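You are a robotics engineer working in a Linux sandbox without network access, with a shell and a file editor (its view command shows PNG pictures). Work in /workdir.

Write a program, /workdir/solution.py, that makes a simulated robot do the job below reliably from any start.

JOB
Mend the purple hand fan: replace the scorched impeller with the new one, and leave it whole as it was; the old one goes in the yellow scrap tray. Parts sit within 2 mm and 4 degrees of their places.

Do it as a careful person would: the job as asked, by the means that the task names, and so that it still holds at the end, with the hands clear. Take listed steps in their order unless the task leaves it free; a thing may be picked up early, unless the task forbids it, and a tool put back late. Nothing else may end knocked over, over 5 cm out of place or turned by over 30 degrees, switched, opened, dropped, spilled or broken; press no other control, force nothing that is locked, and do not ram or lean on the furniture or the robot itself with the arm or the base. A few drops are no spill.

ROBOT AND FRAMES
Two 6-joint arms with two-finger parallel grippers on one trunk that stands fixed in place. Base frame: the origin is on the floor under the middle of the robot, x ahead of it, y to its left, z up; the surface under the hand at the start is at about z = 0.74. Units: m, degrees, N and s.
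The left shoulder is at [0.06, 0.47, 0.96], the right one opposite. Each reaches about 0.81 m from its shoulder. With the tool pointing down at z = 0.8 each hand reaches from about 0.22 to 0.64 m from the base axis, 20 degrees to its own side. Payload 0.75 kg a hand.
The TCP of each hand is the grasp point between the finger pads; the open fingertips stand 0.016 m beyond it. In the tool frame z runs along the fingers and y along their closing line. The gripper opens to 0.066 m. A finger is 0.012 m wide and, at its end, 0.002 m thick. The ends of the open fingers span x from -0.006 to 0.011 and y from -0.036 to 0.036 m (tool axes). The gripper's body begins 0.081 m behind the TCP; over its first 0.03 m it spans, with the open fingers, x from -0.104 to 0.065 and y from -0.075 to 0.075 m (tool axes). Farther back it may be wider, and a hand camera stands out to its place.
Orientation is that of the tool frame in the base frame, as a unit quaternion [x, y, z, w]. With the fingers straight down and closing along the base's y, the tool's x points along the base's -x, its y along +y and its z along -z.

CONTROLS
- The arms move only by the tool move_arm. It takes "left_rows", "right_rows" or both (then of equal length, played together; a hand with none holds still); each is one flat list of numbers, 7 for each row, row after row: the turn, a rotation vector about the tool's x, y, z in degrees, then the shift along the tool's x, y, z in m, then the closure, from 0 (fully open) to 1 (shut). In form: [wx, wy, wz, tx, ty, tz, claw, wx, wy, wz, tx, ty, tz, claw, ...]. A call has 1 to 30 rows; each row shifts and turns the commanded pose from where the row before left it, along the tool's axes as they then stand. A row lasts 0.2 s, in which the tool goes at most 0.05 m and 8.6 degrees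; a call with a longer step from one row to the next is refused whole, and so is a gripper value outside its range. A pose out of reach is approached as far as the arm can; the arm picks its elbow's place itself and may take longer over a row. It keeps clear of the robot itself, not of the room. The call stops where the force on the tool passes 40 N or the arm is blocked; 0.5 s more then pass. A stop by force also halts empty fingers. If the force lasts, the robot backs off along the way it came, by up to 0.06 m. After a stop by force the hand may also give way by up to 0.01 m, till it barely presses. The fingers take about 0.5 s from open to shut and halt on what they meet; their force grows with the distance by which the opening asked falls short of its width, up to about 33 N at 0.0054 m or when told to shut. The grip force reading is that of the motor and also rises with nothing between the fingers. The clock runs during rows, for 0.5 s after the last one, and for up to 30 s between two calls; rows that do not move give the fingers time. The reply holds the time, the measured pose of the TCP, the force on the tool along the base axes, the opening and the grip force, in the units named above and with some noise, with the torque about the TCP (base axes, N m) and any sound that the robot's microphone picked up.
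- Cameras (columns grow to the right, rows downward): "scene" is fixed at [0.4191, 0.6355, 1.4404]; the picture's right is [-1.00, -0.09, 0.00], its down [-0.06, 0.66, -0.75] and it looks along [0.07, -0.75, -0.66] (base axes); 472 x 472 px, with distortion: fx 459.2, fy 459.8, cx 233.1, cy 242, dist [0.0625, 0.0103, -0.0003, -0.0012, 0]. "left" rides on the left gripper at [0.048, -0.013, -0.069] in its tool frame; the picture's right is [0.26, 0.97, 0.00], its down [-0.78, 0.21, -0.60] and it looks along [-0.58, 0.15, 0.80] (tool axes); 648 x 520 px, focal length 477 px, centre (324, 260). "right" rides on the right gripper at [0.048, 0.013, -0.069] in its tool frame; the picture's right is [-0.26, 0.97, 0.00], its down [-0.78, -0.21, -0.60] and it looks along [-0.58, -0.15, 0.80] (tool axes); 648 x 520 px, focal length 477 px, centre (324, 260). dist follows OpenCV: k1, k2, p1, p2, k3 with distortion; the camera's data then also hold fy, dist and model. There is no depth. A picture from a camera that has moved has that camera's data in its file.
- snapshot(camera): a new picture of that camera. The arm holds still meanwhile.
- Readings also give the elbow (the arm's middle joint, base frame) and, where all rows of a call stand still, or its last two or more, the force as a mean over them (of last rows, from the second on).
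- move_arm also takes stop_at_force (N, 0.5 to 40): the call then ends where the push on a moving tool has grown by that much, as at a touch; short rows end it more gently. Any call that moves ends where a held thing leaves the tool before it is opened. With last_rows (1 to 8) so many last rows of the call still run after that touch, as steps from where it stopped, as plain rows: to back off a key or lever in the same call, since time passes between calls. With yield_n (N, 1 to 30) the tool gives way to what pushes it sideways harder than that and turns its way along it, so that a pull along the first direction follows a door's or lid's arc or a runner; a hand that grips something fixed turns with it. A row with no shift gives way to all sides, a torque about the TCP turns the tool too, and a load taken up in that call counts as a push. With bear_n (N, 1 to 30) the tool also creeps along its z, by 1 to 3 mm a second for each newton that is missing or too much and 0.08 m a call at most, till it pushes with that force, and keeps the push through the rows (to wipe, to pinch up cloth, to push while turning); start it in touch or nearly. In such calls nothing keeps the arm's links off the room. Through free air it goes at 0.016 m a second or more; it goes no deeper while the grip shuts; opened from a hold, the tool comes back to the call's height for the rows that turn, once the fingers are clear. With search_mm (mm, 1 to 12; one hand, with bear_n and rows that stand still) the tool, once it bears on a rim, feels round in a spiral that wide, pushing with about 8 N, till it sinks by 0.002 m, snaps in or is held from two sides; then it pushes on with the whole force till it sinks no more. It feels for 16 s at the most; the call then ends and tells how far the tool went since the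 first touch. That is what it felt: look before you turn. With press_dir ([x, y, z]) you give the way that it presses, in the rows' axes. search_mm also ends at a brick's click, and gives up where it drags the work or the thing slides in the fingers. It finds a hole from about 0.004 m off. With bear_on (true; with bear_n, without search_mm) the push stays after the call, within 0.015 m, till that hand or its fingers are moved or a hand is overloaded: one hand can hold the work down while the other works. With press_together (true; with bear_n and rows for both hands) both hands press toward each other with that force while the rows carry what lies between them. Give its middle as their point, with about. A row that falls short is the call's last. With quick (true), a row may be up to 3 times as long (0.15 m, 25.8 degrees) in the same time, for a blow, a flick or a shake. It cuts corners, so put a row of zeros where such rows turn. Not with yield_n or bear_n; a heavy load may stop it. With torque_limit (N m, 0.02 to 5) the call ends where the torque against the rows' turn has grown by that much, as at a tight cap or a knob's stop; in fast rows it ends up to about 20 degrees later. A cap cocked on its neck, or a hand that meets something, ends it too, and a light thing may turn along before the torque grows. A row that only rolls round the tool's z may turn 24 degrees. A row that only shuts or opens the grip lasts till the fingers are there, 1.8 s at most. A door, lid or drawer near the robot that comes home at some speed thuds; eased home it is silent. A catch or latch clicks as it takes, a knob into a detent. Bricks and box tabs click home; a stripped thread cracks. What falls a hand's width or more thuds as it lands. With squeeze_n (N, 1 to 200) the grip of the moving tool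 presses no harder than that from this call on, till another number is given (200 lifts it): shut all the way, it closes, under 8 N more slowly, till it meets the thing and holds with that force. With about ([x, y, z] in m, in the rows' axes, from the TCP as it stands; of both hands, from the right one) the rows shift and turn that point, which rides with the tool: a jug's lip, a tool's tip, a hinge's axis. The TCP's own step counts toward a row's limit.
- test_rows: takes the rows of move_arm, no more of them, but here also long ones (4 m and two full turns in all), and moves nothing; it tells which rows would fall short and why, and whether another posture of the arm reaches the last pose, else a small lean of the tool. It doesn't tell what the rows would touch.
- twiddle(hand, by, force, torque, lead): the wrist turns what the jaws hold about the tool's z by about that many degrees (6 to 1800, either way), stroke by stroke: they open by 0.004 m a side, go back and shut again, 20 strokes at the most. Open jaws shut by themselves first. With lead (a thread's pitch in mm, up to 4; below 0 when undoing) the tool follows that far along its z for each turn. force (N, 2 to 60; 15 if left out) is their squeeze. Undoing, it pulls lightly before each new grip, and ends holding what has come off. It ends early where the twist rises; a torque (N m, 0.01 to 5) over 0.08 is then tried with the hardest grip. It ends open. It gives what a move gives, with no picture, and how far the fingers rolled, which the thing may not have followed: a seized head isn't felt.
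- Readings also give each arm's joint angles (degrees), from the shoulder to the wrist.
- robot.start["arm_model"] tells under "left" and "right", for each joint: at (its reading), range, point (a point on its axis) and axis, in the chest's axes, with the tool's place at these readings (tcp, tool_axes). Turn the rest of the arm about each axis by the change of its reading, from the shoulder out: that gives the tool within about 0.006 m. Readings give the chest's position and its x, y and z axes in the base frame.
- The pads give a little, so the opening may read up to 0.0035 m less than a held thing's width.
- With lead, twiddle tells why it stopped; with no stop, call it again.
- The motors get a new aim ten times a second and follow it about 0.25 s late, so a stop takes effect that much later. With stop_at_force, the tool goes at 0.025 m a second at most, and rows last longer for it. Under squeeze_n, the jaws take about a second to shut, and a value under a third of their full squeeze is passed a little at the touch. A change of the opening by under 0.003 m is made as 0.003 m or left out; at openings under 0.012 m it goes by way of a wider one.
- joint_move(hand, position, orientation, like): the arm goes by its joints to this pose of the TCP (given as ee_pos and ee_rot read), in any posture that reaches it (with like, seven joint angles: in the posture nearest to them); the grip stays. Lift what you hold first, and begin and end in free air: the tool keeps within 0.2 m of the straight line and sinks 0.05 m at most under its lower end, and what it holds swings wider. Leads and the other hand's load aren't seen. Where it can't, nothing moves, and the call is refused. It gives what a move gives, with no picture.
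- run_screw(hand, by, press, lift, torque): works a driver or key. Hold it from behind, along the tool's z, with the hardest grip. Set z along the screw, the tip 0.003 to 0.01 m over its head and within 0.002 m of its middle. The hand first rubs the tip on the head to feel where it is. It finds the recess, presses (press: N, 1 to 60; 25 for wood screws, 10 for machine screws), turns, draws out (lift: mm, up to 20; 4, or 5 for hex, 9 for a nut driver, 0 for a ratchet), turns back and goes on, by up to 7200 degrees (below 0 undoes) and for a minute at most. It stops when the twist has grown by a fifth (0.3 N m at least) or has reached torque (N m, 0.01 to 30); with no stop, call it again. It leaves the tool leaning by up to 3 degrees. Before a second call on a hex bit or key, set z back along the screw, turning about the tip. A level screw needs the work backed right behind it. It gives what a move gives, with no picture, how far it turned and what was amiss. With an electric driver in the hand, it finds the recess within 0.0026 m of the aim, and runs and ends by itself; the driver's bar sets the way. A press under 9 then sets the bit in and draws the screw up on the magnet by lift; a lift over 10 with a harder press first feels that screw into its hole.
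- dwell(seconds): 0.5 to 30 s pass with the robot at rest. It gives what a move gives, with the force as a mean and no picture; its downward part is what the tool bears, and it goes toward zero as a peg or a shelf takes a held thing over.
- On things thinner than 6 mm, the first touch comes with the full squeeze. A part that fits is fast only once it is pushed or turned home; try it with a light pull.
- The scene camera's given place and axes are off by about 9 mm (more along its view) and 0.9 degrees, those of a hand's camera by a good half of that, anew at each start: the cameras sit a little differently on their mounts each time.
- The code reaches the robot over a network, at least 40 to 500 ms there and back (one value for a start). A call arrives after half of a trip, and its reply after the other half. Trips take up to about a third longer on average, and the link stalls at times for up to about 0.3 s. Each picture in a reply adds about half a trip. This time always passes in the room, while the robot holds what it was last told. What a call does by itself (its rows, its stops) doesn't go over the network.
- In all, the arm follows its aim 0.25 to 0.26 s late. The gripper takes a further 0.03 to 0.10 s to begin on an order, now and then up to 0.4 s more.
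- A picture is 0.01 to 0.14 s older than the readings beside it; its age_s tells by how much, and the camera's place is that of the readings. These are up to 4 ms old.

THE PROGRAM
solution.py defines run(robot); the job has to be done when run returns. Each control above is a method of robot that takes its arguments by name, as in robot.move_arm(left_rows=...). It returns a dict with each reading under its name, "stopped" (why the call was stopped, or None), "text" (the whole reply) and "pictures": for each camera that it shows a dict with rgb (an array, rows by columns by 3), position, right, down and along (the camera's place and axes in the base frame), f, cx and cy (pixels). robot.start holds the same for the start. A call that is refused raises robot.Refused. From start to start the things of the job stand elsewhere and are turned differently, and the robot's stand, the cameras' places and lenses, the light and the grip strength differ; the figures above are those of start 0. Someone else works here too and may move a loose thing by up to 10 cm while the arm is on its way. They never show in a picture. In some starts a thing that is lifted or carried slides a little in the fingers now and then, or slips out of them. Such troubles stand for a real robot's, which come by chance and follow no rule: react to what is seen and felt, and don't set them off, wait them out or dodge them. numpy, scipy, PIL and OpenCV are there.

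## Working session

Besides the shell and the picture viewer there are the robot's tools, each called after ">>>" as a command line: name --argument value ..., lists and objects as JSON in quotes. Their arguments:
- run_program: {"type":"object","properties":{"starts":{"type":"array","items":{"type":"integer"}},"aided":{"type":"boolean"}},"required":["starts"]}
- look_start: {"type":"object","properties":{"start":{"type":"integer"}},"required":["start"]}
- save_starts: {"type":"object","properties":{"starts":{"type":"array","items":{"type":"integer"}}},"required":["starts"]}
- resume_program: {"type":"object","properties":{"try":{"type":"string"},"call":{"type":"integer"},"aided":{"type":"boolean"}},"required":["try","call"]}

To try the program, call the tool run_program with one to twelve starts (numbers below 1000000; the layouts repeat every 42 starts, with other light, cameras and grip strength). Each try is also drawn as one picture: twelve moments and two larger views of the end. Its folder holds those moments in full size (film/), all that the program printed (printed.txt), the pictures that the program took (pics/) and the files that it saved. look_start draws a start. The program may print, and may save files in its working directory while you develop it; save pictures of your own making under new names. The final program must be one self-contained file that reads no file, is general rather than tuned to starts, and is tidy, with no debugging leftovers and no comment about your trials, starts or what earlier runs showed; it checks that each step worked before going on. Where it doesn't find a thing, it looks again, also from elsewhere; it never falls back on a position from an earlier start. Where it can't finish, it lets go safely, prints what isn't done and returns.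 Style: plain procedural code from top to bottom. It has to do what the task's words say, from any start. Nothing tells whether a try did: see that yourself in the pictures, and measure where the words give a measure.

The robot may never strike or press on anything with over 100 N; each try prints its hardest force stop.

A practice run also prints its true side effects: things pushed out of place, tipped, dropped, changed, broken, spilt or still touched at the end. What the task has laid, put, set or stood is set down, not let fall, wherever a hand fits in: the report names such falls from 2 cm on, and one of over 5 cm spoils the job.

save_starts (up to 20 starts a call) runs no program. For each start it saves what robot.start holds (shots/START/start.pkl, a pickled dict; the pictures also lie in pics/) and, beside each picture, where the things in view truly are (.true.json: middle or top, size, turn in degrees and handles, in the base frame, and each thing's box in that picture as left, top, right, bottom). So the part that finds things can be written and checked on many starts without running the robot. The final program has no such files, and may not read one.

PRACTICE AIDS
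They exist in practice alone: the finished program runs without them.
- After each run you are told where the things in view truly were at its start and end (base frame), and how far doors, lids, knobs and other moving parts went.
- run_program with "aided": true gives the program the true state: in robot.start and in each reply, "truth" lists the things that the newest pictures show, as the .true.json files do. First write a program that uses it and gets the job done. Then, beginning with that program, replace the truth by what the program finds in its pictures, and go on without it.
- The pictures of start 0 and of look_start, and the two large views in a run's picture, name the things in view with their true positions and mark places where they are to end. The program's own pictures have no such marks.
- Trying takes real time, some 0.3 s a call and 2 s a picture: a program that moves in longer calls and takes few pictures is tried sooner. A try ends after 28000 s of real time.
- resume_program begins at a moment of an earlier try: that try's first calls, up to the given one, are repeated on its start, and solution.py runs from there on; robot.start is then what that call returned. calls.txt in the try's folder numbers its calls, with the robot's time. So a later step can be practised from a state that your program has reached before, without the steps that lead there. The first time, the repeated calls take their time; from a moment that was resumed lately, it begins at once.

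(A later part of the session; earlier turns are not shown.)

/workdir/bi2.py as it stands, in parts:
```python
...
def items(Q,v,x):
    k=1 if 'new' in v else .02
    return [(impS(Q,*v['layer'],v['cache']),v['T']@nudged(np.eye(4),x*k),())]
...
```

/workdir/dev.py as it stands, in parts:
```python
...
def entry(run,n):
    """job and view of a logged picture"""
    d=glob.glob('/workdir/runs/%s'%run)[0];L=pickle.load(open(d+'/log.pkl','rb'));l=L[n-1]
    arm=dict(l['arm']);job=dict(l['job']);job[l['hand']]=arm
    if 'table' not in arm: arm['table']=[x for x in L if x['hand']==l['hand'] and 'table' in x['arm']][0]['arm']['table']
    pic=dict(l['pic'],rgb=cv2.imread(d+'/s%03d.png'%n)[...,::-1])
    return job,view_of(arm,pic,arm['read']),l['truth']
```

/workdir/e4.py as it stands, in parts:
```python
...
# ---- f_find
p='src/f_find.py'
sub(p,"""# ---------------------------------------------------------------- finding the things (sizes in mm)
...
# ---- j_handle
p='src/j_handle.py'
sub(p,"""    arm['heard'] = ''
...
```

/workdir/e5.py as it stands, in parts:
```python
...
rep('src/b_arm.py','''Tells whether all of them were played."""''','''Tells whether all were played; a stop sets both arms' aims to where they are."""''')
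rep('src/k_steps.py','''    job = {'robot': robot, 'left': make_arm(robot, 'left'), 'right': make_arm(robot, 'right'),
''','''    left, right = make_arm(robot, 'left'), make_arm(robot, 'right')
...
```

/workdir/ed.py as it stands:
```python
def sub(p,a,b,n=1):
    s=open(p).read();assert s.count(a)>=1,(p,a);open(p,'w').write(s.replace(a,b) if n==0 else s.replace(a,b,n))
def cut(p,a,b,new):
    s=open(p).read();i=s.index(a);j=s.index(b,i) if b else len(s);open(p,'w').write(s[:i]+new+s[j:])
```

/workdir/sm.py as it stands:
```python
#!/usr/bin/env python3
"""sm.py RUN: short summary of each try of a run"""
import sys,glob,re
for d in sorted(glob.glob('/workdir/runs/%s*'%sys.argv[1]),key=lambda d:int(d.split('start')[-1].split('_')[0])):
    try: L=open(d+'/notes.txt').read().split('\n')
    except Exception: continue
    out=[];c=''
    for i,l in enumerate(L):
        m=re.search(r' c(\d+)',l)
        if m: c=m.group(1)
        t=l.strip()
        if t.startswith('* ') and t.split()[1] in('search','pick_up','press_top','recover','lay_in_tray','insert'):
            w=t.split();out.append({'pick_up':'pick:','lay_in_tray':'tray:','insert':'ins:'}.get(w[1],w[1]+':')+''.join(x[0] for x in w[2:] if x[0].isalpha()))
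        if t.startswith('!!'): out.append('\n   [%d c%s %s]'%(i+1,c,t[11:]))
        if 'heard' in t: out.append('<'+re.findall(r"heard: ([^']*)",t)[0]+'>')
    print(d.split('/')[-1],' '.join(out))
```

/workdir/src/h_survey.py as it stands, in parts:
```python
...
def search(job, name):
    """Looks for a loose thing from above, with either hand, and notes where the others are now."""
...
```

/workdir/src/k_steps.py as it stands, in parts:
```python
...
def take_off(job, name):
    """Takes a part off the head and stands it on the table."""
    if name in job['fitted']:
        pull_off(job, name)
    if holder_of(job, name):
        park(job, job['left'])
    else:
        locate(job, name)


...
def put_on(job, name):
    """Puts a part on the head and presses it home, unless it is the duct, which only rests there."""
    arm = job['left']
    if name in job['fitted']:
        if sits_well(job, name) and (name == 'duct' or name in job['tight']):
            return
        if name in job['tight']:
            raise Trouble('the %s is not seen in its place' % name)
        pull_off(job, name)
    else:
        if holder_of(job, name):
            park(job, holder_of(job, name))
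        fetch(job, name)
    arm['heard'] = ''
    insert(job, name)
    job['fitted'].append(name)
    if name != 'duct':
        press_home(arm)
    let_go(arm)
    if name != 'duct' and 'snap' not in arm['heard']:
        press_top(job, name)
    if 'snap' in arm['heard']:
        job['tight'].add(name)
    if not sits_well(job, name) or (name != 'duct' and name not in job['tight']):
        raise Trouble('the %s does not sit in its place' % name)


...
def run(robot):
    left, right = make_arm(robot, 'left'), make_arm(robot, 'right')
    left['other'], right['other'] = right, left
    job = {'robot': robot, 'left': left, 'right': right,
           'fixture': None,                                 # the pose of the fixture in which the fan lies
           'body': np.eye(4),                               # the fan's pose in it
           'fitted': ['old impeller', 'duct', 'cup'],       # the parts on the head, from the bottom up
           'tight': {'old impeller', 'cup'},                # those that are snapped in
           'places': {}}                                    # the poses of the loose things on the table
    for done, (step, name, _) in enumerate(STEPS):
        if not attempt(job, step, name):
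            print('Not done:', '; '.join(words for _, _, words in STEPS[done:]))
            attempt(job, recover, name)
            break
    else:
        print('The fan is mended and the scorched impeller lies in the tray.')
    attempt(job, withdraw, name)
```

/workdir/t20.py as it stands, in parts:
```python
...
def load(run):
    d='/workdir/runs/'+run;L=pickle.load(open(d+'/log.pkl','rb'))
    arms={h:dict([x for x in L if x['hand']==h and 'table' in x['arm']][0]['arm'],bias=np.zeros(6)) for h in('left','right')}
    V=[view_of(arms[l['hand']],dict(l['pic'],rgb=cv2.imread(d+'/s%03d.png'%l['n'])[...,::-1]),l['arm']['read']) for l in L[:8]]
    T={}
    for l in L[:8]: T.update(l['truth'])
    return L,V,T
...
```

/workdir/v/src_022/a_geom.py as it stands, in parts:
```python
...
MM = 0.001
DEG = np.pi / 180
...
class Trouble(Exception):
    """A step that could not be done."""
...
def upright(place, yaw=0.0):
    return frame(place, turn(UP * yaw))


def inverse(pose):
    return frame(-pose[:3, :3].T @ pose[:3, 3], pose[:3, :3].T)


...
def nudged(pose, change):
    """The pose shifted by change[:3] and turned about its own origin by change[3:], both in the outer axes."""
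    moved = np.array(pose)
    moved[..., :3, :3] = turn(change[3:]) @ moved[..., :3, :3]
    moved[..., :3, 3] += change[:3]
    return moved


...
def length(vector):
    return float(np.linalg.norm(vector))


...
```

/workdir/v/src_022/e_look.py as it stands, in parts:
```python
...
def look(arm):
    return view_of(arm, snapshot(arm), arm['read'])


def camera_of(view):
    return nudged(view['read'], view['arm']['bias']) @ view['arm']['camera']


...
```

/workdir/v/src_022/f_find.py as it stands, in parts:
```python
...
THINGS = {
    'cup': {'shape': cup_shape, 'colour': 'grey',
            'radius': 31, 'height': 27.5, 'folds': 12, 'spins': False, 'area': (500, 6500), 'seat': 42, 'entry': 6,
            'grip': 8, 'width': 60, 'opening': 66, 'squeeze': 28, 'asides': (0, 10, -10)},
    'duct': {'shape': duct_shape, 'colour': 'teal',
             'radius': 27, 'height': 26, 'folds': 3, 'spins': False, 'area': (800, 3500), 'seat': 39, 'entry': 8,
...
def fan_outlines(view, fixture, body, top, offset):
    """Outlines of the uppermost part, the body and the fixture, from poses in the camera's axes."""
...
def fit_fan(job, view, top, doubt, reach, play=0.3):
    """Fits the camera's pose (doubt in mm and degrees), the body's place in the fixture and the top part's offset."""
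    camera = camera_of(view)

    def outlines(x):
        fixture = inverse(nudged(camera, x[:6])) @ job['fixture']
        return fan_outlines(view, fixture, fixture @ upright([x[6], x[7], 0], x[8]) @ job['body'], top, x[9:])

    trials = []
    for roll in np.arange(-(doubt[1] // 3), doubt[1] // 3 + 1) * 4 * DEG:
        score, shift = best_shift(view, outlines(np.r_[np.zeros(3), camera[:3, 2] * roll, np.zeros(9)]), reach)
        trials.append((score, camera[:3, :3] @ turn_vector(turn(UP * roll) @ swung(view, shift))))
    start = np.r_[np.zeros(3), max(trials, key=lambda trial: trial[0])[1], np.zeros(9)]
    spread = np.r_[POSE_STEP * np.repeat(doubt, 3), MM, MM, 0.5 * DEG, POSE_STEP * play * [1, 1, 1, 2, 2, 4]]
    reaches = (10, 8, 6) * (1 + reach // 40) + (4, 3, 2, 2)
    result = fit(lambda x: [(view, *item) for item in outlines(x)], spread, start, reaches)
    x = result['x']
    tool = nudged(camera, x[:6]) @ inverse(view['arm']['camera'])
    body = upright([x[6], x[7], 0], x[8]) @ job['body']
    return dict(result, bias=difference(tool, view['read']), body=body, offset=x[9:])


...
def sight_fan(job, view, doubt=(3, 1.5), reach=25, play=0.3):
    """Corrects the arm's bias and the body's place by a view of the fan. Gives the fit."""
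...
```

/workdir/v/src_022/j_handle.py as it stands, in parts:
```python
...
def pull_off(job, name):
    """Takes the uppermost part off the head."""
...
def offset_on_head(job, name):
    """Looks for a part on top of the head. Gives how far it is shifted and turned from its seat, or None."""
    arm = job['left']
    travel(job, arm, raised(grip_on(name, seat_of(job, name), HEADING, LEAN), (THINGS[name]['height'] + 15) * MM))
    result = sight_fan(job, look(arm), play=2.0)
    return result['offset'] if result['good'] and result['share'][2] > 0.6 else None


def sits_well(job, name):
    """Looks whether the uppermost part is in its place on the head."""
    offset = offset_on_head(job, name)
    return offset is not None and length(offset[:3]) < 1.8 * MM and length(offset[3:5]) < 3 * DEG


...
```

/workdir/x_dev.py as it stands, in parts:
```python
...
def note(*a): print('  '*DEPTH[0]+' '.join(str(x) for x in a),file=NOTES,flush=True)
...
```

>>> run_program --starts '[61,70,71,72,84,85,86,87,88,89,90,91]' --aided true

```text
start 61: the program ran to its end; ended at 416 s after 258 calls; force stops 0; side effects: none; picture: runs/023_start61/film.png
truly, at the start (base frame, m): air duct middle [0.455, 0.195, 0.792], turned -90.0 degrees; new impeller middle [0.428, -0.041, 0.747], turned -104.0 degrees; rear cup middle [0.455, 0.195, 0.796], turned -90.0 degrees; scorched impeller middle [0.455, 0.195, 0.791], turned -90.0 degrees; yellow scrap tray top [0.57, 0.045, 0.744], turned -90.0 degrees; rejected hand fan middle [0.455, 0.138, 0.768], turned -90.0 degrees; yellow scrap tray middle [0.57, 0.045, 0.752], turned -90.0 degrees; guide pillar middle [0.56, -0.278, 0.766], turned -90.0 degrees; guide pillar middle [0.56, -0.323, 0.766],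 turned -90.0 degrees; pillar block middle [0.56, -0.345, 0.748], turned -90.0 degrees
truly, at the end (base frame, m): air duct middle [0.455, 0.195, 0.792], turned -89.0 degrees; new impeller middle [0.455, 0.195, 0.791], turned -89.0 degrees; rear cup middle [0.455, 0.195, 0.796], turned -90.0 degrees; scorched impeller middle [0.578, 0.047, 0.751], turned -84.0 degrees; yellow scrap tray top [0.567, 0.046, 0.744], turned -90.0 degrees; rejected hand fan middle [0.455, 0.138, 0.768], turned -90.0 degrees; guide pillar middle [0.56, -0.368, 0.766], turned -90.0 degrees; guide pillar middle [0.56, -0.323, 0.766], turned -90.0 degrees; guide pillar middle [0.56, -0.413, 0.766], turned -90.0 degrees; guide pillar middle [0.56, -0.278, 0.766], turned -90.0 degrees; pillar block middle [0.56, -0.345, 0.748], turned -90.0 degrees; core insert middle [0.645, -0.33, 0.756], turned -90.0 degrees; core insert middle [0.645, -0.405, 0.756], turned -90.0 degrees
The fan is mended and the scorched impeller lies in the tray.

start 70: the program ran to its end; ended at 412 s after 249 calls; force stops 0; side effects: none; picture: runs/023_start70/film.png
truly, at the start (base frame, m): air duct middle [0.405, 0.145, 0.792], turned -90.0 degrees; new impeller middle [0.288, 0.002, 0.747], turned -89.0 degrees; rear cup middle [0.405, 0.145, 0.796], turned -90.0 degrees; scorched impeller middle [0.405, 0.145, 0.791], turned -90.0 degrees; rejected hand fan middle [0.405, 0.088, 0.768], turned -90.0 degrees; yellow scrap tray middle [0.52, -0.005, 0.752], turned -90.0 degrees; guide pillar middle [0.51, -0.328, 0.766], turned -90.0 degrees; guide pillar middle [0.51, -0.373, 0.766], turned -90.0 degrees; pillar block middle [0.51, -0.395, 0.748], turned -90.0 degrees;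 guide pillar middle [0.51, -0.418, 0.766], turned -90.0 degrees; hand fan leaflet middle [0.733, 0.011, 0.873], turned -105.0 degrees; core insert middle [0.595, -0.38, 0.756], turned -90.0 degrees
truly, at the end (base frame, m): air duct middle [0.405, 0.144, 0.792], turned -87.0 degrees; new impeller middle [0.405, 0.144, 0.791], turned -89.0 degrees; rear cup middle [0.405, 0.144, 0.796], turned -90.0 degrees; scorched impeller middle [0.53, -0.005, 0.751], turned -76.0 degrees; yellow scrap tray top [0.517, -0.005, 0.744], turned -90.0 degrees; guide pillar middle [0.51, -0.373, 0.766], turned -90.0 degrees; guide pillar middle [0.51, -0.328, 0.766], turned -90.0 degrees; guide pillar middle [0.51, -0.418, 0.766], turned -90.0 degrees; pillar block middle [0.51, -0.395, 0.748], turned -90.0 degrees; guide pillar middle [0.51, -0.463, 0.766], turned -90.0 degrees; rejected hand fan middle [0.405, 0.087, 0.768], turned -90.0 degrees; core insert middle [0.595, -0.38, 0.756], turned -90.0 degrees; core insert middle [0.595, -0.455, 0.756], turned -90.0 degrees
The fan is mended and the scorched impeller lies in the tray.

start 71: the program ran to its end; ended at 384 s after 279 calls; force stops 0; side effects: none; picture: runs/023_start71/film.png
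truly, at the start (base frame, m): air duct middle [0.405, -0.005, 0.792], turned -90.0 degrees; new impeller middle [0.307, 0.071, 0.747], turned 137.0 degrees; rear cup middle [0.405, -0.005, 0.796], turned -90.0 degrees; scorched impeller middle [0.405, -0.005, 0.791], turned -90.0 degrees; yellow scrap tray top [0.52, -0.155, 0.744], turned -90.0 degrees; rejected hand fan middle [0.405, -0.062, 0.768], turned -90.0 degrees; yellow scrap tray middle [0.52, -0.155, 0.752], turned -90.0 degrees; hand fan leaflet middle [0.702, -0.066, 0.873], turned -96.0 degrees; guide pillar middle [0.51, -0.478, 0.766], turned -90.0 degrees; guide pillar middle [0.51, -0.523, 0.766], turned -90.0 degrees
truly, at the end (base frame, m): air duct middle [0.406, -0.006, 0.792], turned -90.0 degrees; new impeller middle [0.405, -0.006, 0.791], turned 167.0 degrees; rear cup middle [0.405, -0.006, 0.796], turned -90.0 degrees; scorched impeller middle [0.527, -0.155, 0.751], turned -166.0 degrees; yellow scrap tray top [0.52, -0.155, 0.744], turned -90.0 degrees; guide pillar middle [0.51, -0.478, 0.766], turned -90.0 degrees; guide pillar middle [0.51, -0.523, 0.766], turned -90.0 degrees; pillar block middle [0.51, -0.545, 0.748], turned -90.0 degrees; rejected hand fan middle [0.405, -0.063, 0.768], turned -90.0 degrees; yellow scrap tray middle [0.52, -0.155, 0.752], turned -90.0 degrees; guide pillar middle [0.51, -0.613, 0.766], turned -90.0 degrees; core insert middle [0.595, -0.53, 0.756], turned -90.0 degrees
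The fan is mended and the scorched impeller lies in the tray.

start 72: the program ran to its end; ended at 404 s after 279 calls; force stops 0; side effects: none; picture: runs/023_start72/film.png
truly, at the start (base frame, m): air duct middle [0.405, 0.095, 0.792], turned -90.0 degrees; new impeller middle [0.541, 0.113, 0.747], turned -101.0 degrees; rear cup middle [0.405, 0.095, 0.796], turned -90.0 degrees; scorched impeller middle [0.405, 0.095, 0.791], turned -90.0 degrees; yellow scrap tray top [0.52, -0.055, 0.744], turned -90.0 degrees; rejected hand fan middle [0.405, 0.038, 0.768], turned -90.0 degrees; yellow scrap tray middle [0.52, -0.055, 0.752], turned -90.0 degrees
truly, at the end (base frame, m): air duct middle [0.405, 0.094, 0.792], turned -90.0 degrees; new impeller middle [0.405, 0.095, 0.791], turned -90.0 degrees; rear cup middle [0.405, 0.095, 0.796], turned -90.0 degrees; scorched impeller middle [0.525, -0.054, 0.751], turned -158.0 degrees; yellow scrap tray top [0.52, -0.055, 0.744], turned -90.0 degrees; guide pillar middle [0.51, -0.378, 0.766], turned -90.0 degrees; guide pillar middle [0.51, -0.423, 0.766], turned -90.0 degrees; guide pillar middle [0.51, -0.468, 0.766], turned -90.0 degrees; pillar block middle [0.51, -0.445, 0.748], turned -90.0 degrees; guide pillar middle [0.51, -0.513, 0.766], turned -90.0 degrees; rejected hand fan middle [0.405, 0.038, 0.768], turned -90.0 degrees; core insert middle [0.595, -0.43, 0.756], turned -90.0 degrees; core insert middle [0.595, -0.505, 0.756], turned -90.0 degrees
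The fan is mended and the scorched impeller lies in the tray.

start 84: the program ran to its end; ended at 480 s after 312 calls; force stops 0; side effects: none; picture: runs/023_start84/film.png
truly, at the start (base frame, m): air duct middle [0.455, 0.095, 0.792], turned -90.0 degrees; new impeller middle [0.58, 0.071, 0.747], turned -72.0 degrees; rear cup middle [0.455, 0.095, 0.796], turned -90.0 degrees; scorched impeller middle [0.455, 0.095, 0.791], turned -90.0 degrees; yellow scrap tray top [0.57, -0.055, 0.744], turned -90.0 degrees; rejected hand fan middle [0.455, 0.038, 0.768], turned -90.0 degrees; yellow scrap tray middle [0.57, -0.055, 0.752], turned -90.0 degrees
truly, at the end (base frame, m): air duct middle [0.455, 0.094, 0.792], turned -92.0 degrees; new impeller middle [0.455, 0.095, 0.791], turned -89.0 degrees; rear cup middle [0.455, 0.095, 0.796], turned -91.0 degrees; scorched impeller middle [0.575, -0.055, 0.751], turned -135.0 degrees; yellow scrap tray top [0.573, -0.054, 0.744], turned -90.0 degrees; guide pillar middle [0.56, -0.377, 0.766], turned -90.0 degrees; guide pillar middle [0.56, -0.422, 0.766], turned -90.0 degrees; guide pillar middle [0.56, -0.467, 0.766], turned -90.0 degrees; pillar block middle [0.56, -0.445, 0.748], turned -90.0 degrees; guide pillar middle [0.56, -0.512, 0.766], turned -90.0 degrees; rejected hand fan middle [0.455, 0.038, 0.768], turned -90.0 degrees
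The fan is mended and the scorched impeller lies in the tray.

start 85: the program ran to its end; ended at 594 s after 338 calls; force stops 0; side effects: none; picture: runs/023_start85/film.png
truly, at the start (base frame, m): air duct middle [0.455, 0.095, 0.792], turned -90.0 degrees; new impeller middle [0.495, -0.203, 0.747], turned 137.0 degrees; rear cup middle [0.455, 0.095, 0.796], turned -90.0 degrees; scorched impeller middle [0.455, 0.095, 0.791], turned -90.0 degrees; yellow scrap tray top [0.57, -0.055, 0.744], turned -90.0 degrees; rejected hand fan middle [0.455, 0.038, 0.768], turned -90.0 degrees; yellow scrap tray middle [0.57, -0.055, 0.752], turned -90.0 degrees; guide pillar middle [0.56, -0.378, 0.766], turned -90.0 degrees; hand fan leaflet middle [0.759, -0.069, 0.873], turned -101.0 degrees
truly, at the end (base frame, m): air duct middle [0.456, 0.095, 0.792], turned -90.0 degrees; new impeller middle [0.455, 0.095, 0.791], turned -141.0 degrees; rear cup middle [0.455, 0.095, 0.796], turned -91.0 degrees; scorched impeller middle [0.577, -0.054, 0.751], turned -134.0 degrees; yellow scrap tray top [0.571, -0.055, 0.744], turned -90.0 degrees; guide pillar middle [0.56, -0.378, 0.766], turned -90.0 degrees; guide pillar middle [0.56, -0.423, 0.766], turned -90.0 degrees; guide pillar middle [0.56, -0.468, 0.766], turned -90.0 degrees; pillar block middle [0.56, -0.445, 0.748], turned -90.0 degrees; guide pillar middle [0.56, -0.513, 0.766], turned -90.0 degrees; rejected hand fan middle [0.455, 0.038, 0.768], turned -90.0 degrees; core insert middle [0.645, -0.43, 0.756], turned -90.0 degrees
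Trouble: the new impeller is not where it was
The fan is mended and the scorched impeller lies in the tray.

start 86: the program ran to its end; ended at 360 s after 254 calls; force stops 0; side effects: none; picture: runs/023_start86/film.png
truly, at the start (base frame, m): air duct middle [0.405, 0.095, 0.792], turned -90.0 degrees; new impeller middle [0.25, 0.003, 0.747], turned -24.0 degrees; rear cup middle [0.405, 0.095, 0.796], turned -90.0 degrees; scorched impeller middle [0.405, 0.095, 0.791], turned -90.0 degrees; yellow scrap tray top [0.52, -0.055, 0.744], turned -90.0 degrees; rejected hand fan middle [0.405, 0.038, 0.768], turned -90.0 degrees; yellow scrap tray middle [0.52, -0.055, 0.752], turned -90.0 degrees
truly, at the end (base frame, m): air duct middle [0.405, 0.094, 0.792], turned -90.0 degrees; new impeller middle [0.405, 0.094, 0.791], turned 65.0 degrees; rear cup middle [0.405, 0.094, 0.796], turned -91.0 degrees; scorched impeller middle [0.539, -0.066, 0.751], turned -93.0 degrees; yellow scrap tray top [0.523, -0.051, 0.744], turned -89.0 degrees; guide pillar middle [0.51, -0.378, 0.766], turned -90.0 degrees; guide pillar middle [0.51, -0.423, 0.766], turned -90.0 degrees; guide pillar middle [0.51, -0.468, 0.766], turned -90.0 degrees; pillar block middle [0.51, -0.445, 0.748], turned -90.0 degrees; guide pillar middle [0.51, -0.513, 0.766], turned -90.0 degrees; core insert middle [0.595, -0.43, 0.756], turned -90.0 degrees; rejected hand fan middle [0.405, 0.037, 0.768], turned -90.0 degrees; core insert middle [0.595, -0.505, 0.756], turned -90.0 degrees
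The fan is mended and the scorched impeller lies in the tray.

start 87: the program ran to its end; ended at 342 s after 244 calls; force stops 0; side effects: none; picture: runs/023_start87/film.png
truly, at the start (base frame, m): air duct middle [0.405, 0.145, 0.792], turned -90.0 degrees; new impeller middle [0.352, -0.093, 0.747], turned 118.0 degrees; rear cup middle [0.405, 0.145, 0.796], turned -90.0 degrees; scorched impeller middle [0.405, 0.145, 0.791], turned -90.0 degrees; yellow scrap tray top [0.52, -0.005, 0.744], turned -90.0 degrees; rejected hand fan middle [0.405, 0.088, 0.768], turned -90.0 degrees; yellow scrap tray middle [0.52, -0.005, 0.752], turned -90.0 degrees; guide pillar middle [0.51, -0.328, 0.766], turned -90.0 degrees; guide pillar middle [0.51, -0.373, 0.766], turned -90.0 degrees; pillar block middle [0.51, -0.395, 0.748], turned -90.0 degrees; guide pillar middle [0.51, -0.418, 0.766], turned -90.0 degrees
truly, at the end (base frame, m): air duct middle [0.405, 0.146, 0.792], turned -89.0 degrees; new impeller middle [0.405, 0.145, 0.791], turned 115.0 degrees; rear cup middle [0.405, 0.145, 0.796], turned -90.0 degrees; scorched impeller middle [0.53, -0.004, 0.751], turned -76.0 degrees; yellow scrap tray top [0.52, -0.006, 0.744], turned -90.0 degrees; guide pillar middle [0.51, -0.373, 0.766], turned -90.0 degrees; guide pillar middle [0.51, -0.328, 0.766], turned -90.0 degrees; guide pillar middle [0.51, -0.418, 0.766], turned -90.0 degrees; guide pillar middle [0.51, -0.463, 0.766], turned -90.0 degrees; pillar block middle [0.51, -0.395, 0.748], turned -90.0 degrees; rejected hand fan middle [0.405, 0.088, 0.768], turned -90.0 degrees; core insert middle [0.595, -0.38, 0.756], turned -90.0 degrees; core insert middle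 [0.595, -0.455, 0.756], turned -90.0 degrees
The fan is mended and the scorched impeller lies in the tray.

start 88: the program ran to its end; ended at 463 s after 339 calls; force stops 0; side effects: none; picture: runs/023_start88/film.png
truly, at the start (base frame, m): air duct middle [0.505, 0.095, 0.792], turned -90.0 degrees; new impeller middle [0.498, -0.121, 0.747], turned 156.0 degrees; rear cup middle [0.505, 0.095, 0.796], turned -90.0 degrees; scorched impeller middle [0.505, 0.095, 0.791], turned -90.0 degrees; yellow scrap tray top [0.62, -0.055, 0.744], turned -90.0 degrees; rejected hand fan middle [0.505, 0.038, 0.768], turned -90.0 degrees; yellow scrap tray middle [0.62, -0.055, 0.752], turned -90.0 degrees; guide pillar middle [0.61, -0.378, 0.766], turned -90.0 degrees
truly, at the end (base frame, m): air duct middle [0.505, 0.095, 0.792], turned -89.0 degrees; new impeller middle [0.505, 0.095, 0.791], turned 162.0 degrees; rear cup middle [0.505, 0.095, 0.796], turned -90.0 degrees; scorched impeller middle [0.623, -0.058, 0.751], turned -119.0 degrees; yellow scrap tray top [0.619, -0.056, 0.744], turned -90.0 degrees; guide pillar middle [0.61, -0.378, 0.766], turned -90.0 degrees; guide pillar middle [0.61, -0.423, 0.766], turned -90.0 degrees; guide pillar middle [0.61, -0.468, 0.766], turned -90.0 degrees; pillar block middle [0.61, -0.445, 0.748], turned -90.0 degrees; guide pillar middle [0.61, -0.513, 0.766], turned -90.0 degrees
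Trouble: the new impeller does not sit well in the fingers
The fan is mended and the scorched impeller lies in the tray.

start 89: the program ran to its end; ended at 371 s after 251 calls; force stops 0; side effects: none; picture: runs/023_start89/film.png
truly, at the start (base frame, m): air duct middle [0.405, 0.095, 0.792], turned -90.0 degrees; new impeller middle [0.299, 0.001, 0.747], turned 123.0 degrees; rear cup middle [0.405, 0.095, 0.796], turned -90.0 degrees; scorched impeller middle [0.405, 0.095, 0.791], turned -90.0 degrees; yellow scrap tray top [0.52, -0.055, 0.744], turned -90.0 degrees; rejected hand fan middle [0.405, 0.038, 0.768], turned -90.0 degrees; yellow scrap tray middle [0.52, -0.055, 0.752], turned -90.0 degrees
truly, at the end (base frame, m): air duct middle [0.405, 0.095, 0.792], turned -90.0 degrees; new impeller middle [0.405, 0.095, 0.791], turned 116.0 degrees; rear cup middle [0.405, 0.095, 0.796], turned -90.0 degrees; scorched impeller middle [0.533, -0.058, 0.751], turned -95.0 degrees; yellow scrap tray top [0.517, -0.053, 0.744], turned -90.0 degrees; guide pillar middle [0.51, -0.377, 0.766], turned -90.0 degrees; guide pillar middle [0.51, -0.422, 0.766], turned -90.0 degrees; guide pillar middle [0.51, -0.467, 0.766], turned -90.0 degrees; pillar block middle [0.51, -0.445, 0.748], turned -90.0 degrees; guide pillar middle [0.51, -0.512, 0.766], turned -90.0 degrees; core insert middle [0.595, -0.43, 0.756], turned -90.0 degrees; rejected hand fan middle [0.405, 0.038, 0.768], turned -90.0 degrees; core insert middle [0.595, -0.505, 0.756], turned -90.0 degrees
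The fan is mended and the scorched impeller lies in the tray.

start 90: the program ran to its end; ended at 377 s after 252 calls; force stops 0; side effects: none; picture: runs/023_start90/film.png
truly, at the start (base frame, m): air duct middle [0.455, 0.145, 0.792], turned -90.0 degrees; new impeller middle [0.357, 0.092, 0.747], turned -139.0 degrees; rear cup middle [0.455, 0.145, 0.796], turned -90.0 degrees; scorched impeller middle [0.455, 0.145, 0.791], turned -90.0 degrees; yellow scrap tray top [0.57, -0.005, 0.744], turned -90.0 degrees; rejected hand fan middle [0.455, 0.088, 0.768], turned -90.0 degrees; yellow scrap tray middle [0.57, -0.005, 0.752], turned -90.0 degrees; guide pillar middle [0.56, -0.328, 0.766], turned -90.0 degrees; guide pillar middle [0.56, -0.373, 0.766], turned -90.0 degrees
truly, at the end (base frame, m): air duct middle [0.456, 0.145, 0.792], turned -91.0 degrees; new impeller middle [0.456, 0.145, 0.791], turned -142.0 degrees; rear cup middle [0.456, 0.145, 0.796], turned -90.0 degrees; scorched impeller middle [0.579, -0.006, 0.751], turned -87.0 degrees; yellow scrap tray top [0.567, -0.005, 0.744], turned -90.0 degrees; guide pillar middle [0.56, -0.373, 0.766], turned -90.0 degrees; guide pillar middle [0.56, -0.328, 0.766], turned -90.0 degrees; guide pillar middle [0.56, -0.418, 0.766], turned -90.0 degrees; pillar block middle [0.56, -0.395, 0.748], turned -90.0 degrees; guide pillar middle [0.56, -0.463, 0.766], turned -90.0 degrees; rejected hand fan middle [0.456, 0.088, 0.768], turned -90.0 degrees; core insert middle [0.645, -0.38, 0.756], turned -90.0 degrees
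The fan is mended and the scorched impeller lies in the tray.

start 91: the program ran to its end; ended at 378 s after 249 calls; force stops 0; side effects: none; picture: runs/023_start91/film.png
truly, at the start (base frame, m): air duct middle [0.455, 0.145, 0.792], turned -90.0 degrees; new impeller middle [0.495, 0.252, 0.747], turned 121.0 degrees; rear cup middle [0.455, 0.145, 0.796], turned -90.0 degrees; scorched impeller middle [0.455, 0.145, 0.791], turned -90.0 degrees; yellow scrap tray top [0.57, -0.005, 0.744], turned -90.0 degrees; rejected hand fan middle [0.455, 0.088, 0.768], turned -90.0 degrees; yellow scrap tray middle [0.57, -0.005, 0.752], turned -90.0 degrees; guide pillar middle [0.56, -0.327, 0.766], turned -90.0 degrees
truly, at the end (base frame, m): air duct middle [0.456, 0.145, 0.792], turned -91.0 degrees; new impeller middle [0.456, 0.145, 0.791], turned 115.0 degrees; rear cup middle [0.456, 0.145, 0.796], turned -91.0 degrees; scorched impeller middle [0.584, -0.007, 0.751], turned -88.0 degrees; yellow scrap tray top [0.569, -0.003, 0.744], turned -90.0 degrees; guide pillar middle [0.56, -0.372, 0.766], turned -90.0 degrees; guide pillar middle [0.56, -0.327, 0.766], turned -90.0 degrees; guide pillar middle [0.56, -0.417, 0.766], turned -90.0 degrees; pillar block middle [0.56, -0.395, 0.748], turned -90.0 degrees; guide pillar middle [0.56, -0.462, 0.766], turned -90.0 degrees; rejected hand fan middle [0.455, 0.088, 0.768], turned -90.0 degrees; core insert middle [0.645, -0.38, 0.756], turned -90.0 degrees; core insert middle [0.645, -0.455, 0.756], turned -90.0 degrees
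The fan is mended and the scorched impeller lies in the tray.
```

```bash
cd /workdir && ./sm.py 023 | grep -A1 -E "start(88|85)"; n=$(grep -n "Trouble" runs/023_start88/notes.txt | head -1 | cut -d: -f1); sed -n "$((n-32)),$((n+22))p" runs/023_start88/notes.txt | cut -c1-190; python3 - <<'E'
import pickle,glob,numpy as np
rows=[]
for d in sorted(glob.glob('/workdir/runs/02[123]_start*')):
    L=pickle.load(open(d+'/log.pkl','rb'));T={}
    for l in L: T.update(l['truth'])
    f=T['rejected hand fan']['yaw']
    rows.append((d[-11:],T['air duct']['yaw']-f,T['rear cup']['yaw']-f,round((T['new impeller']['yaw']-f+25.71)%51.43-25.71,1),T['air duct']['tilt'],T['rear cup']['tilt']))
for k in (1,2,3,4,5): print([r[k] for r in rows])
E
```

```text
023_start85 <pop> <pop> pick:oir tray:r pick:nir pick:nil 
   [298 c194 the new impeller is not where it was] recover:ni pick:nil ins:ni <snap> pick:dl ins:d pick:cl ins:c <snap>
--
023_start88 <pop> <pop> pick:oir tray:r pick:nir pick:nil ins:ni 
   [328 c215 the new impeller does not sit well in the fingers] recover:ni pick:nil ins:ni <snap> pick:dl ins:d pick:cl ins:c <snap>
      # s37 c196 new(408 16 0 y259 t0)
      = match_thing s37 new impeller [405.6  12.9   0.1] y1.5 t0.1 1.00
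    * locate  new impeller
      > r c197 t281 tip [ 276.5 -356.9  248. ] F [3.4 3.1 1. ]  w49.6   
      > l c198 t284 tip [357.9  56.6  62.1] F [-4.6  6.9  0.4]  w49.6   
      # s38 c199
      = match_thing s38 new impeller [405.2   9.3  -1.9] y1.9 t0.3 0.96
    * pick_up  new impeller left -0.785 0.262
      * grasp  new impeller left -0.785 0.262
        > l c200 t285 tip [358.1  56.3  62.2] F [-4.7  6.2  1.7]  w49.6   
        > l c201 t286 tip [403.7  10.4  39.8] F [-5.1  6.8  0.9]  w49.6   
        > l c202 t287 tip [407.    8.   36.2] F [-2.   3.8  1.9]  w49.6   
        # s39 c203
        = match_thing s39 new impeller [406.4  11.   -0.5] y1.3 t0.4 0.91
        > l c204 t289 tip [406.8  11.9  23.3] F [ 0.6 -1.5  1.6]  w49.6   
        # s40 c205
        = match_thing s40 new impeller [406.4  11.1  -0.4] y1.5 t0.1 0.96
        * lower left  
          > l c206 t291 tip [404.8  14.2   7.5] F [-5.6  6.4  2.6]  w49.6   
          > l c207 t292 tip [408.7  10.8   7.9] F [-2.6  4.9  1.9]  w49.6   
          > l c208 t294 tip [406.3  10.5   2.7] F [-2.8  3.5  1.9]  w49.6   
        = lower None
        > l c209 t295 tip [405.3  11.    2.1] F [-3.6  3.4  3.2]  w34.0 {'squeeze_n': 28}  
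      > l c210 t297 tip [404.8  11.4  20.4] F [ 2.8 -4.2 -3.8]  w34.0   
      # s41 c211 new(407 16 18 y258 t2)
      = sight_held True in hand [ 3.5  0.3 17.9]; world [405.1  11.5  18.5] y0.0 t2.3
  * insert  new impeller
    > l c212 t299 tip [403.9  11.8  68.4] F [ 0.4 -0.7 -4.1]  w34.0   
    > l c213 t301 tip [505.5  93.9  69.1] F [-7.2  5.6  0.7]  w32.6   
    > l c214 t302 tip [503.9  91.6  67.2] F [-5.4  4.6  0.5]  w32.6   
    # s42 c215 new(508 93 62 y241 t5)
    = sight_held False in hand [ 3.5  0.3 17.9]; world [504.1  91.7  65.3] y-0.4 t0.3
    !! Trouble the new impeller does not sit well in the fingers
* recover  new impeller
  > l c216 t304 tip [503.2  92.7  91.1] F [ 0.2  1.3 -3.7]  w32.6   
  > r c217 t305 tip [ 274.1 -358.4  247.3] F [-1.3 -0.4 -1.7]  w65.6   
* put_on  new impeller
  * set_down  left 
    > l c218 t307 tip [538.3 206.7  68.3] F [ 8.4 -3.5 -1.4]  w32.6   
    > l c219 t308 tip [538.7 204.5  34.1] F [ 2.4 -1.3  1.3]  w32.6   
    # s43 c220 new(542 204 28 y256 t6)
    = sight_held False in hand [ 3.5  0.3 17.9]; world [538.9 204.6  32.2] y14.6 t0.4
    * lower left  
      > l c221 t310 tip [535.9 205.7  22.6] F [-6.   2.5  2.5]  w32.6   
      > l c222 t312 tip [539.6 203.9  15.3] F [-4.5  0.6  1.7]  w32.6   
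      > l c223 t314 tip [540.4 205.5   9.9] F [-2.8  1.7  1.5]  w32.6   
      > l c224 t316 tip [538.6 204.7   5.5] F [-8.4  4.4  3. ]  w32.6   
      > l c225 t317 tip [539.  204.5   5.4] F [-7.1  3.7  5.9]  w32.6   
      > l c226 t319 tip [542.5 202.8   5.5] F [-4.3  0.9  8.4]  w32.6   
    = lower 3.6
    * let_go left
      > l c227 t320 tip [542.8 202.7   5.8] F [1.6 0.  3.3]  w32.6   
      > l c228 t321 tip [542.4 202.9   5.4] F [ 4.6 -1.1  0.3]  w50.7   
      > l c229 t323 tip [541.9 201.8  36.5] F [ 4.5 -1.8 -3.6]  w50.7   
    # s44 c230 new(546 203 0 y256 t0)
[-2.0, 1.0, 0.0, 0.0, 0.0, -1.0, -1.0, -1.0, -1.0, -1.0, 1.0, 1.0, 0.0, -1.0, 1.0, 0.0, 0.0, 0.0, -1.0, 0.0, 1.0, 0.0, 0.0, 0.0, 1.0, 3.0, 0.0, 0.0, -2.0, 0.0, 0.0, 1.0, 1.0, 0.0, -1.0, -1.0]
[-1.0, -1.0, -1.0, 0.0, 0.0, 0.0, -1.0, 0.0, -1.0, 0.0, 30.0, 0.0, -1.0, 0.0, 0.0, 0.0, 0.0, -1.0, -1.0, 0.0, -1.0, -1.0, 0.0, 0.0, 0.0, 0.0, 0.0, 0.0, -1.0, -1.0, -1.0, 0.0, 0.0, 0.0, 0.0, -1.0]
[0.0, 0.8, -0.2, -0.7, -0.6, 0.4, 0.3, -0.3, 1.4, 0.1, 0.3, -0.2, 0.3, 1.1, 0.0, -14.0, -0.3, 0.3, -0.7, 0.3, -0.2, 0.6, -0.6, -0.6, 1.0, 1.0, -0.2, 0.0, 1.0, 0.4, 0.7, -0.7, -5.2, 0.3, -0.6, -0.7]
[0, 0, 0, 0, 0, 0, 0, 0, 0, 0, 0, 0, 0, 0, 0, 0, 0, 0, 0, 0, 0, 0, 0, 0, 0, 0, 0, 0, 0, 0, 0, 0, 0, 0, 0, 0]
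[0, 0, 0, 0, 0, 0, 0, 0, 0, 0, 0, 0, 0, 0, 0, 0, 0, 0, 0, 0, 0, 0, 0, 0, 0, 0, 0, 0, 0, 0, 0, 0, 0, 0, 0, 0]
```

```bash
cd /workdir && n=$(grep -n "Trouble" runs/023_start88/notes.txt | head -1 | cut -d: -f1); sed -n "$((n+23)),$((n+95))p" runs/023_start88/notes.txt | grep -v "^ *> " | cut -c1-170; echo; grep -n -E "duct|sight_held" runs/023_start70/notes.txt | cut -c1-150
```

```text
    = match_thing s44 new impeller [547.5 201.7   1.1] y-1.2 t1.1 0.98
  * fetch  new impeller
    * locate  new impeller
      # s45 c233
      = match_thing s45 new impeller [546.7 199.8   1. ] y-1.0 t1.0 0.97
    * pick_up  new impeller left -0.785 0.262
      * grasp  new impeller left -0.785 0.262
        # s46 c237
        = match_thing s46 new impeller [547.6 201.4   0.9] y-1.1 t1.1 0.95
        # s47 c239
        = match_thing s47 new impeller [547.6 201.5   0.8] y-1.2 t1.2 0.95
        * lower left  
        = lower None
      # s48 c246 new(547 204 18 y256 t1)
      = sight_held True in hand [ 3.6  0.3 18.6]; world [547.8 201.9  19.4] y-1.7 t1.0
  * insert  new impeller
    # s49 c250 new(504 96 64 y257 t1)
    = sight_held True in hand [ 3.7  0.2 18.4]; world [502.8  91.7  64.5] y-0.1 t0.6
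    = sight_fan True bias [-1.  -2.3 -2.9  2.9 -0.3 -2.9] body [-0.9  0.5  0. ] off [0. 0. 0. 0. 0. 0.] [100  90] [19, 55]
    # s50 c252 new(505 95 56 y257 t1)
    = sight_held True in hand [ 3.6  0.3 18.5]; world [504.2  91.3  56.7] y-0.1 t0.2
    = sight_fan True bias [-0.9 -2.5 -3.   2.9 -0.3 -2.9] body [-1.   0.6  0.1] off [0. 0. 0. 0. 0. 0.] [100  92] [17, 55]
    * lower left  
    = lower 3.9
  * press_home left
  * let_go left
  # s51 c268 new(504 95 44 y252 t0) fan(504 38 6 y0 t0)
  = sight_fan True bias [-0.4 -2.5 -3.   3.1 -0.3 -2.7] body [-1.2  0.2 -0. ] off [-0.2  0.1  0.2 -0.3 -1.  -4.8] [100  88  85] [17, 59, 73]
  = sits_well True
* put_on  duct
  * fetch  duct
    * locate  duct
      # s52 c271
      = match_thing s52 duct [438.6 187.3  -0.8] y8.4 t1.1 0.78
    * pick_up  duct left -0.785 0.262
      * grasp  duct left -0.785 0.262
        # s53 c274
        = match_thing s53 duct [437.9 188.2  -0.2] y8.4 t1.0 0.83

4:  # s1 c3 cup(405 145 42 y0 t0) duct(405 145 39 y0 t0) old(405 145 44 y0 t0) new(288 2 0 y1 t0) fan(405 88 6 y0 t0) tray(520 -5 0 y0 t0)
53:      # s9 c34 cup(405 146 42 y0 t0) duct(405 146 39 y0 t0) old(405 146 44 y0 t0) fan(405 89 6 y0 t0)
67:    # s11 c44 cup(408 146 76 y0 t0) duct(405 145 39 y0 t0) old(405 145 44 y0 t0) fan(405 88 6 y0 t0)
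68:    = sight_held True in hand [ 4.1  0.1 22.6]; world [407.4 144.8  75.5] y-0.3 t0.9
75:    = sight_held True in hand [ 4.1  0.1 22.6]; world [509.3 203.5  32.1] y14.9 t0.6
91:* take_off  duct
92:  * pull_off  duct
93:    * grasp  duct left -0.785 0.262
110:    # s16 c72 duct(406 144 68 y1 t1)
111:    = sight_held True in hand [ 4.3  0.2 24.3]; world [406.  142.8  67.9] y-0.7 t0.7
117:    # s17 c76 duct(300 161 31 y-6 t0)
118:    = sight_held True in hand [ 4.2  0.3 24.3]; world [299.7 159.9  31.7] y-7.3 t0.4
132:    # s18 c87 duct(301 159 0 y-6 t0)
133:    = match_thing s18 duct [301.9 158.1   0.1] y-7.1 t0.6 0.88
157:    = sight_held True in hand [ 4.9  0.  18.8]; world [405.4 144.1  60.1] y-0.4 t0.3
168:  = sight_held True in hand [ 4.9  0.1 18.8]; world [362.6  82.2  96.6] y-1.6 t14.9
222:      = sight_held True in hand [ 1.2  0.2 16.7]; world [288.2   3.5  16. ] y0.4 t0.8
228:    = sight_held True in hand [ 1.4  0.1 16.5]; world [405.3 144.4  67.1] y-0.3 t0.3
232:    = sight_held True in hand [ 1.3  0.1 16.7]; world [404.4 144.9  54.2] y-0.5 t0.0
261:* put_on  duct
262:  * fetch  duct
263:    * locate  duct
267:      = match_thing s32 duct [300.9 156.   -0.6] y-7.1 t0.5 0.78
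268:    * pick_up  duct left -0.785 0.262
269:      * grasp  duct left -0.785 0.262
273:        = match_thing s33 duct [301.9 157.9  -0.2] y-7.1 t0.3 0.79
276:        = match_thing s34 duct [302.3 158.1  -0.1] y-7.1 t0.6 0.87
289:      # s35 c192 duct(300 160 21 y-5 t0)
290:      = sight_held True in hand [ 4.9  0.3 24.3]; world [300.6 159.   21.3] y-7.5 t0.6
291:  * insert  duct
294:    # s36 c195 duct(404 143 71 y2 t1)
295:    = sight_held True in hand [ 4.9  0.2 24.3]; world [403.2 142.4  71.2] y-0.4 t0.3
298:    # s37 c197 duct(405 145 64 y2 t1)
299:    = sight_held True in hand [ 4.9  0.3 24.4]; world [404.9 144.4  64.8] y0.0 t0.2
315:  # s38 c209 duct(405 144 39 y2 t0)
344:      = sight_held True in hand [ 4.4  0.2 23. ]; world [510.7 206.2  17.6] y14.0 t0.8
349:    = sight_held True in hand [ 4.4  0.2 23. ]; world [404.7 143.   79.3] y-0.4 t0.2
353:    = sight_held True in hand [ 4.5  0.1 22.9]; world [404.3 144.   69.5] y-0.3 t0.1
376:  # s45 c248 cup(405 144 42 y0 t0) duct(405 144 39 y3 t0)
```

```bash
cd /workdir && cat > t26.py <<'E'
import glob,re,numpy as np
np.set_printoptions(precision=1,suppress=True,linewidth=200)
R={}
for d in sorted(glob.glob('/workdir/runs/0[12][0-9]_start*')):
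    if int(d.split('/')[-1][:3])<18: continue
    L=open(d+'/notes.txt').read().split('\n');name=None
    for i,l in enumerate(L):
        if l.startswith('* put_on'): name=l.split()[2]
        if '= sits_well' in l:
            m=re.search(r'off \[([^\]]*)\] \[([^\]]*)\]',L[i-1]);o=np.array(m.group(1).split(),float);sh=np.array(m.group(2).split(),float)
            R.setdefault(name,[]).append((np.linalg.norm(o[:3]),np.linalg.norm(o[3:5]),abs(o[5]),sh[2],'True' in l,d[-11:]))
for n,r in R.items():
    a=np.array([x[:5] for x in r],float);print(n,len(a),'false',[(x[5],np.array(x[:4])) for x in r if not x[4]])
    a=a[a[:,4]>0]
    for k,t in enumerate(('pos','tilt','yaw')): print('  ',t,np.sort(a[:,k])[::-1][:12],'median',np.median(a[:,k]).round(2))
    print('   share',np.sort(a[:,3])[:8])
E
python3 t26.py
```

```text
new 70 false []
   pos [0.5 0.5 0.5 0.5 0.4 0.4 0.4 0.4 0.4 0.4 0.4 0.4] median 0.3
   tilt [1.4 1.3 1.2 1.2 1.2 1.1 1.1 1.1 1.1 1.1 1.  1. ] median 0.79
   yaw [4.8 4.2 1.5 1.1 1.  0.8 0.8 0.8 0.8 0.8 0.7 0.7] median 0.3
   share [81. 85. 85. 86. 86. 87. 87. 88.]
duct 70 false []
   pos [1.  1.  0.9 0.9 0.8 0.8 0.7 0.7 0.7 0.7 0.6 0.6] median 0.45
   tilt [1.6 1.3 1.  1.  0.5 0.5 0.5 0.5 0.5 0.5 0.5 0.5] median 0.32
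   yaw [0. 0. 0. 0. 0. 0. 0. 0. 0. 0. 0. 0.] median 0.0
   share [77. 77. 78. 79. 79. 79. 79. 79.]
cup 70 false [('022_start63', array([ 1.9,  1.4,  1.1, 93. ]))]
   pos [1.7 1.  0.9 0.8 0.7 0.7 0.6 0.6 0.5 0.5 0.5 0.5] median 0.33
   tilt [2.  1.8 1.4 1.2 1.1 1.1 0.9 0.9 0.7 0.7 0.6 0.6] median 0.4
   yaw [1.2 1.  0.9 0.6 0.6 0.6 0.6 0.5 0.5 0.5 0.5 0.4] median 0.2
   share [89. 89. 89. 90. 90. 90. 90. 90.]
```

```bash
cd /workdir && python3 - <<'E'
from ed import *
sub('src/f_find.py','''    camera = camera_of(view)

    def outlines(x):
        fixture = inverse(nudged(camera, x[:6])) @ job['fixture']
        return fan_outlines(view, fixture, fixture @ upright([x[6], x[7], 0], x[8]) @ job['body'], top, x[9:])
''','''    camera, twist = camera_of(view), np.r_[np.zeros(5), job['twists'].get(top, 0.0)]

    def outlines(x):
        fixture = inverse(nudged(camera, x[:6])) @ job['fixture']
        return fan_outlines(view, fixture, fixture @ upright([x[6], x[7], 0], x[8]) @ job['body'], top, x[9:] + twist)
''')
sub('src/f_find.py',"body=body, offset=x[9:])","body=body, offset=x[9:] + twist)")
sub('src/j_handle.py','''    result = sight_fan(job, look(arm), play=2.0)
    return result['offset'] if result['good'] and result['share'][2] > 0.6 else None
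''','''    view, period = look(arm), 2 * np.pi / THINGS[name]['folds']
    for twist in (0, -period / 4, period / 4, period / 2):
        result = sight_fan(dict(job, twists={name: twist}), view, play=2.0)
        if result['good'] and result['share'][2] > 0.6:
            job['twists'][name] = result['offset'][5]
            return result['offset']
    return None
''')
sub('src/j_handle.py','''    return offset is not None and length(offset[:3]) < 1.8 * MM and length(offset[3:5]) < 3 * DEG
''','''    return offset is not None and length(offset[:3]) < 1.8 * MM and length(offset[3:]) < 3.5 * DEG
''')
sub('src/k_steps.py','''        if name in job['tight']:
            raise Trouble('the %s is not seen in its place' % name)
        pull_off(job, name)
''','''        pull_off(job, name)
''')
sub('src/k_steps.py','''           'places': {}} ''','''           'twists': {},                                    # how far they were seen to be turned from their seats
           'places': {}} ''')
E
grep -n "job\['body'\]" src/*.py
```

```text
src/f_find.py:43:    return job['fixture'] @ job['body'] @ frame(UP * THINGS[name]['seat'] * MM)
src/f_find.py:64:        return fan_outlines(view, fixture, fixture @ upright([x[6], x[7], 0], x[8]) @ job['body'], top, x[9:] + twist)
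src/f_find.py:76:    body = upright([x[6], x[7], 0], x[8]) @ job['body']
src/f_find.py:175:        view['arm']['bias'], job['body'] = result['bias'], result['body']
```

```bash
cd /workdir && python3 - <<'E'
from ed import *
sub('src/j_handle.py','''        result = sight_fan(dict(job, twists={name: twist}), view, play=2.0)
        if result['good'] and result['share'][2] > 0.6:
            job['twists'][name] = result['offset'][5]
            return result['offset']
    return None
''','''        job['twists'][name] = twist
        result = sight_fan(job, view, play=2.0)
        if result['good'] and result['share'][2] > 0.6:
            job['twists'][name] = result['offset'][5]
            return result['offset']
    del job['twists'][name]
    return None
''')
sub('dev.py',"job=dict(l['job']);","job=dict({'twists':{}},**l['job']);")
E
cat > x_tw.py <<'E'

TW={'n':0,'on':0.0}
_insert=insert;_seat_of=seat_of
def seat_of(job,name): return _seat_of(job,name)@upright([0,0,0],TW['on'])
def insert(job,name):
    if name=='new impeller' and not TW['n']:
        TW['n']=1;TW['on']=np.random.default_rng(int(abs(job['robot'].start['left_ee_pos'][0])*1e4)).choice([6,-10,14,-19,24])*DEG;note('!! Trouble INJECTED twist',TW['on']/DEG)
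    try: return _insert(job,name)
    finally: TW['on']=0.0
E
./build.sh x_dev.py x_tw.py; awk 'length>120{print FILENAME": "FNR": "length}' src/*.py
```

```text
(no output)
```

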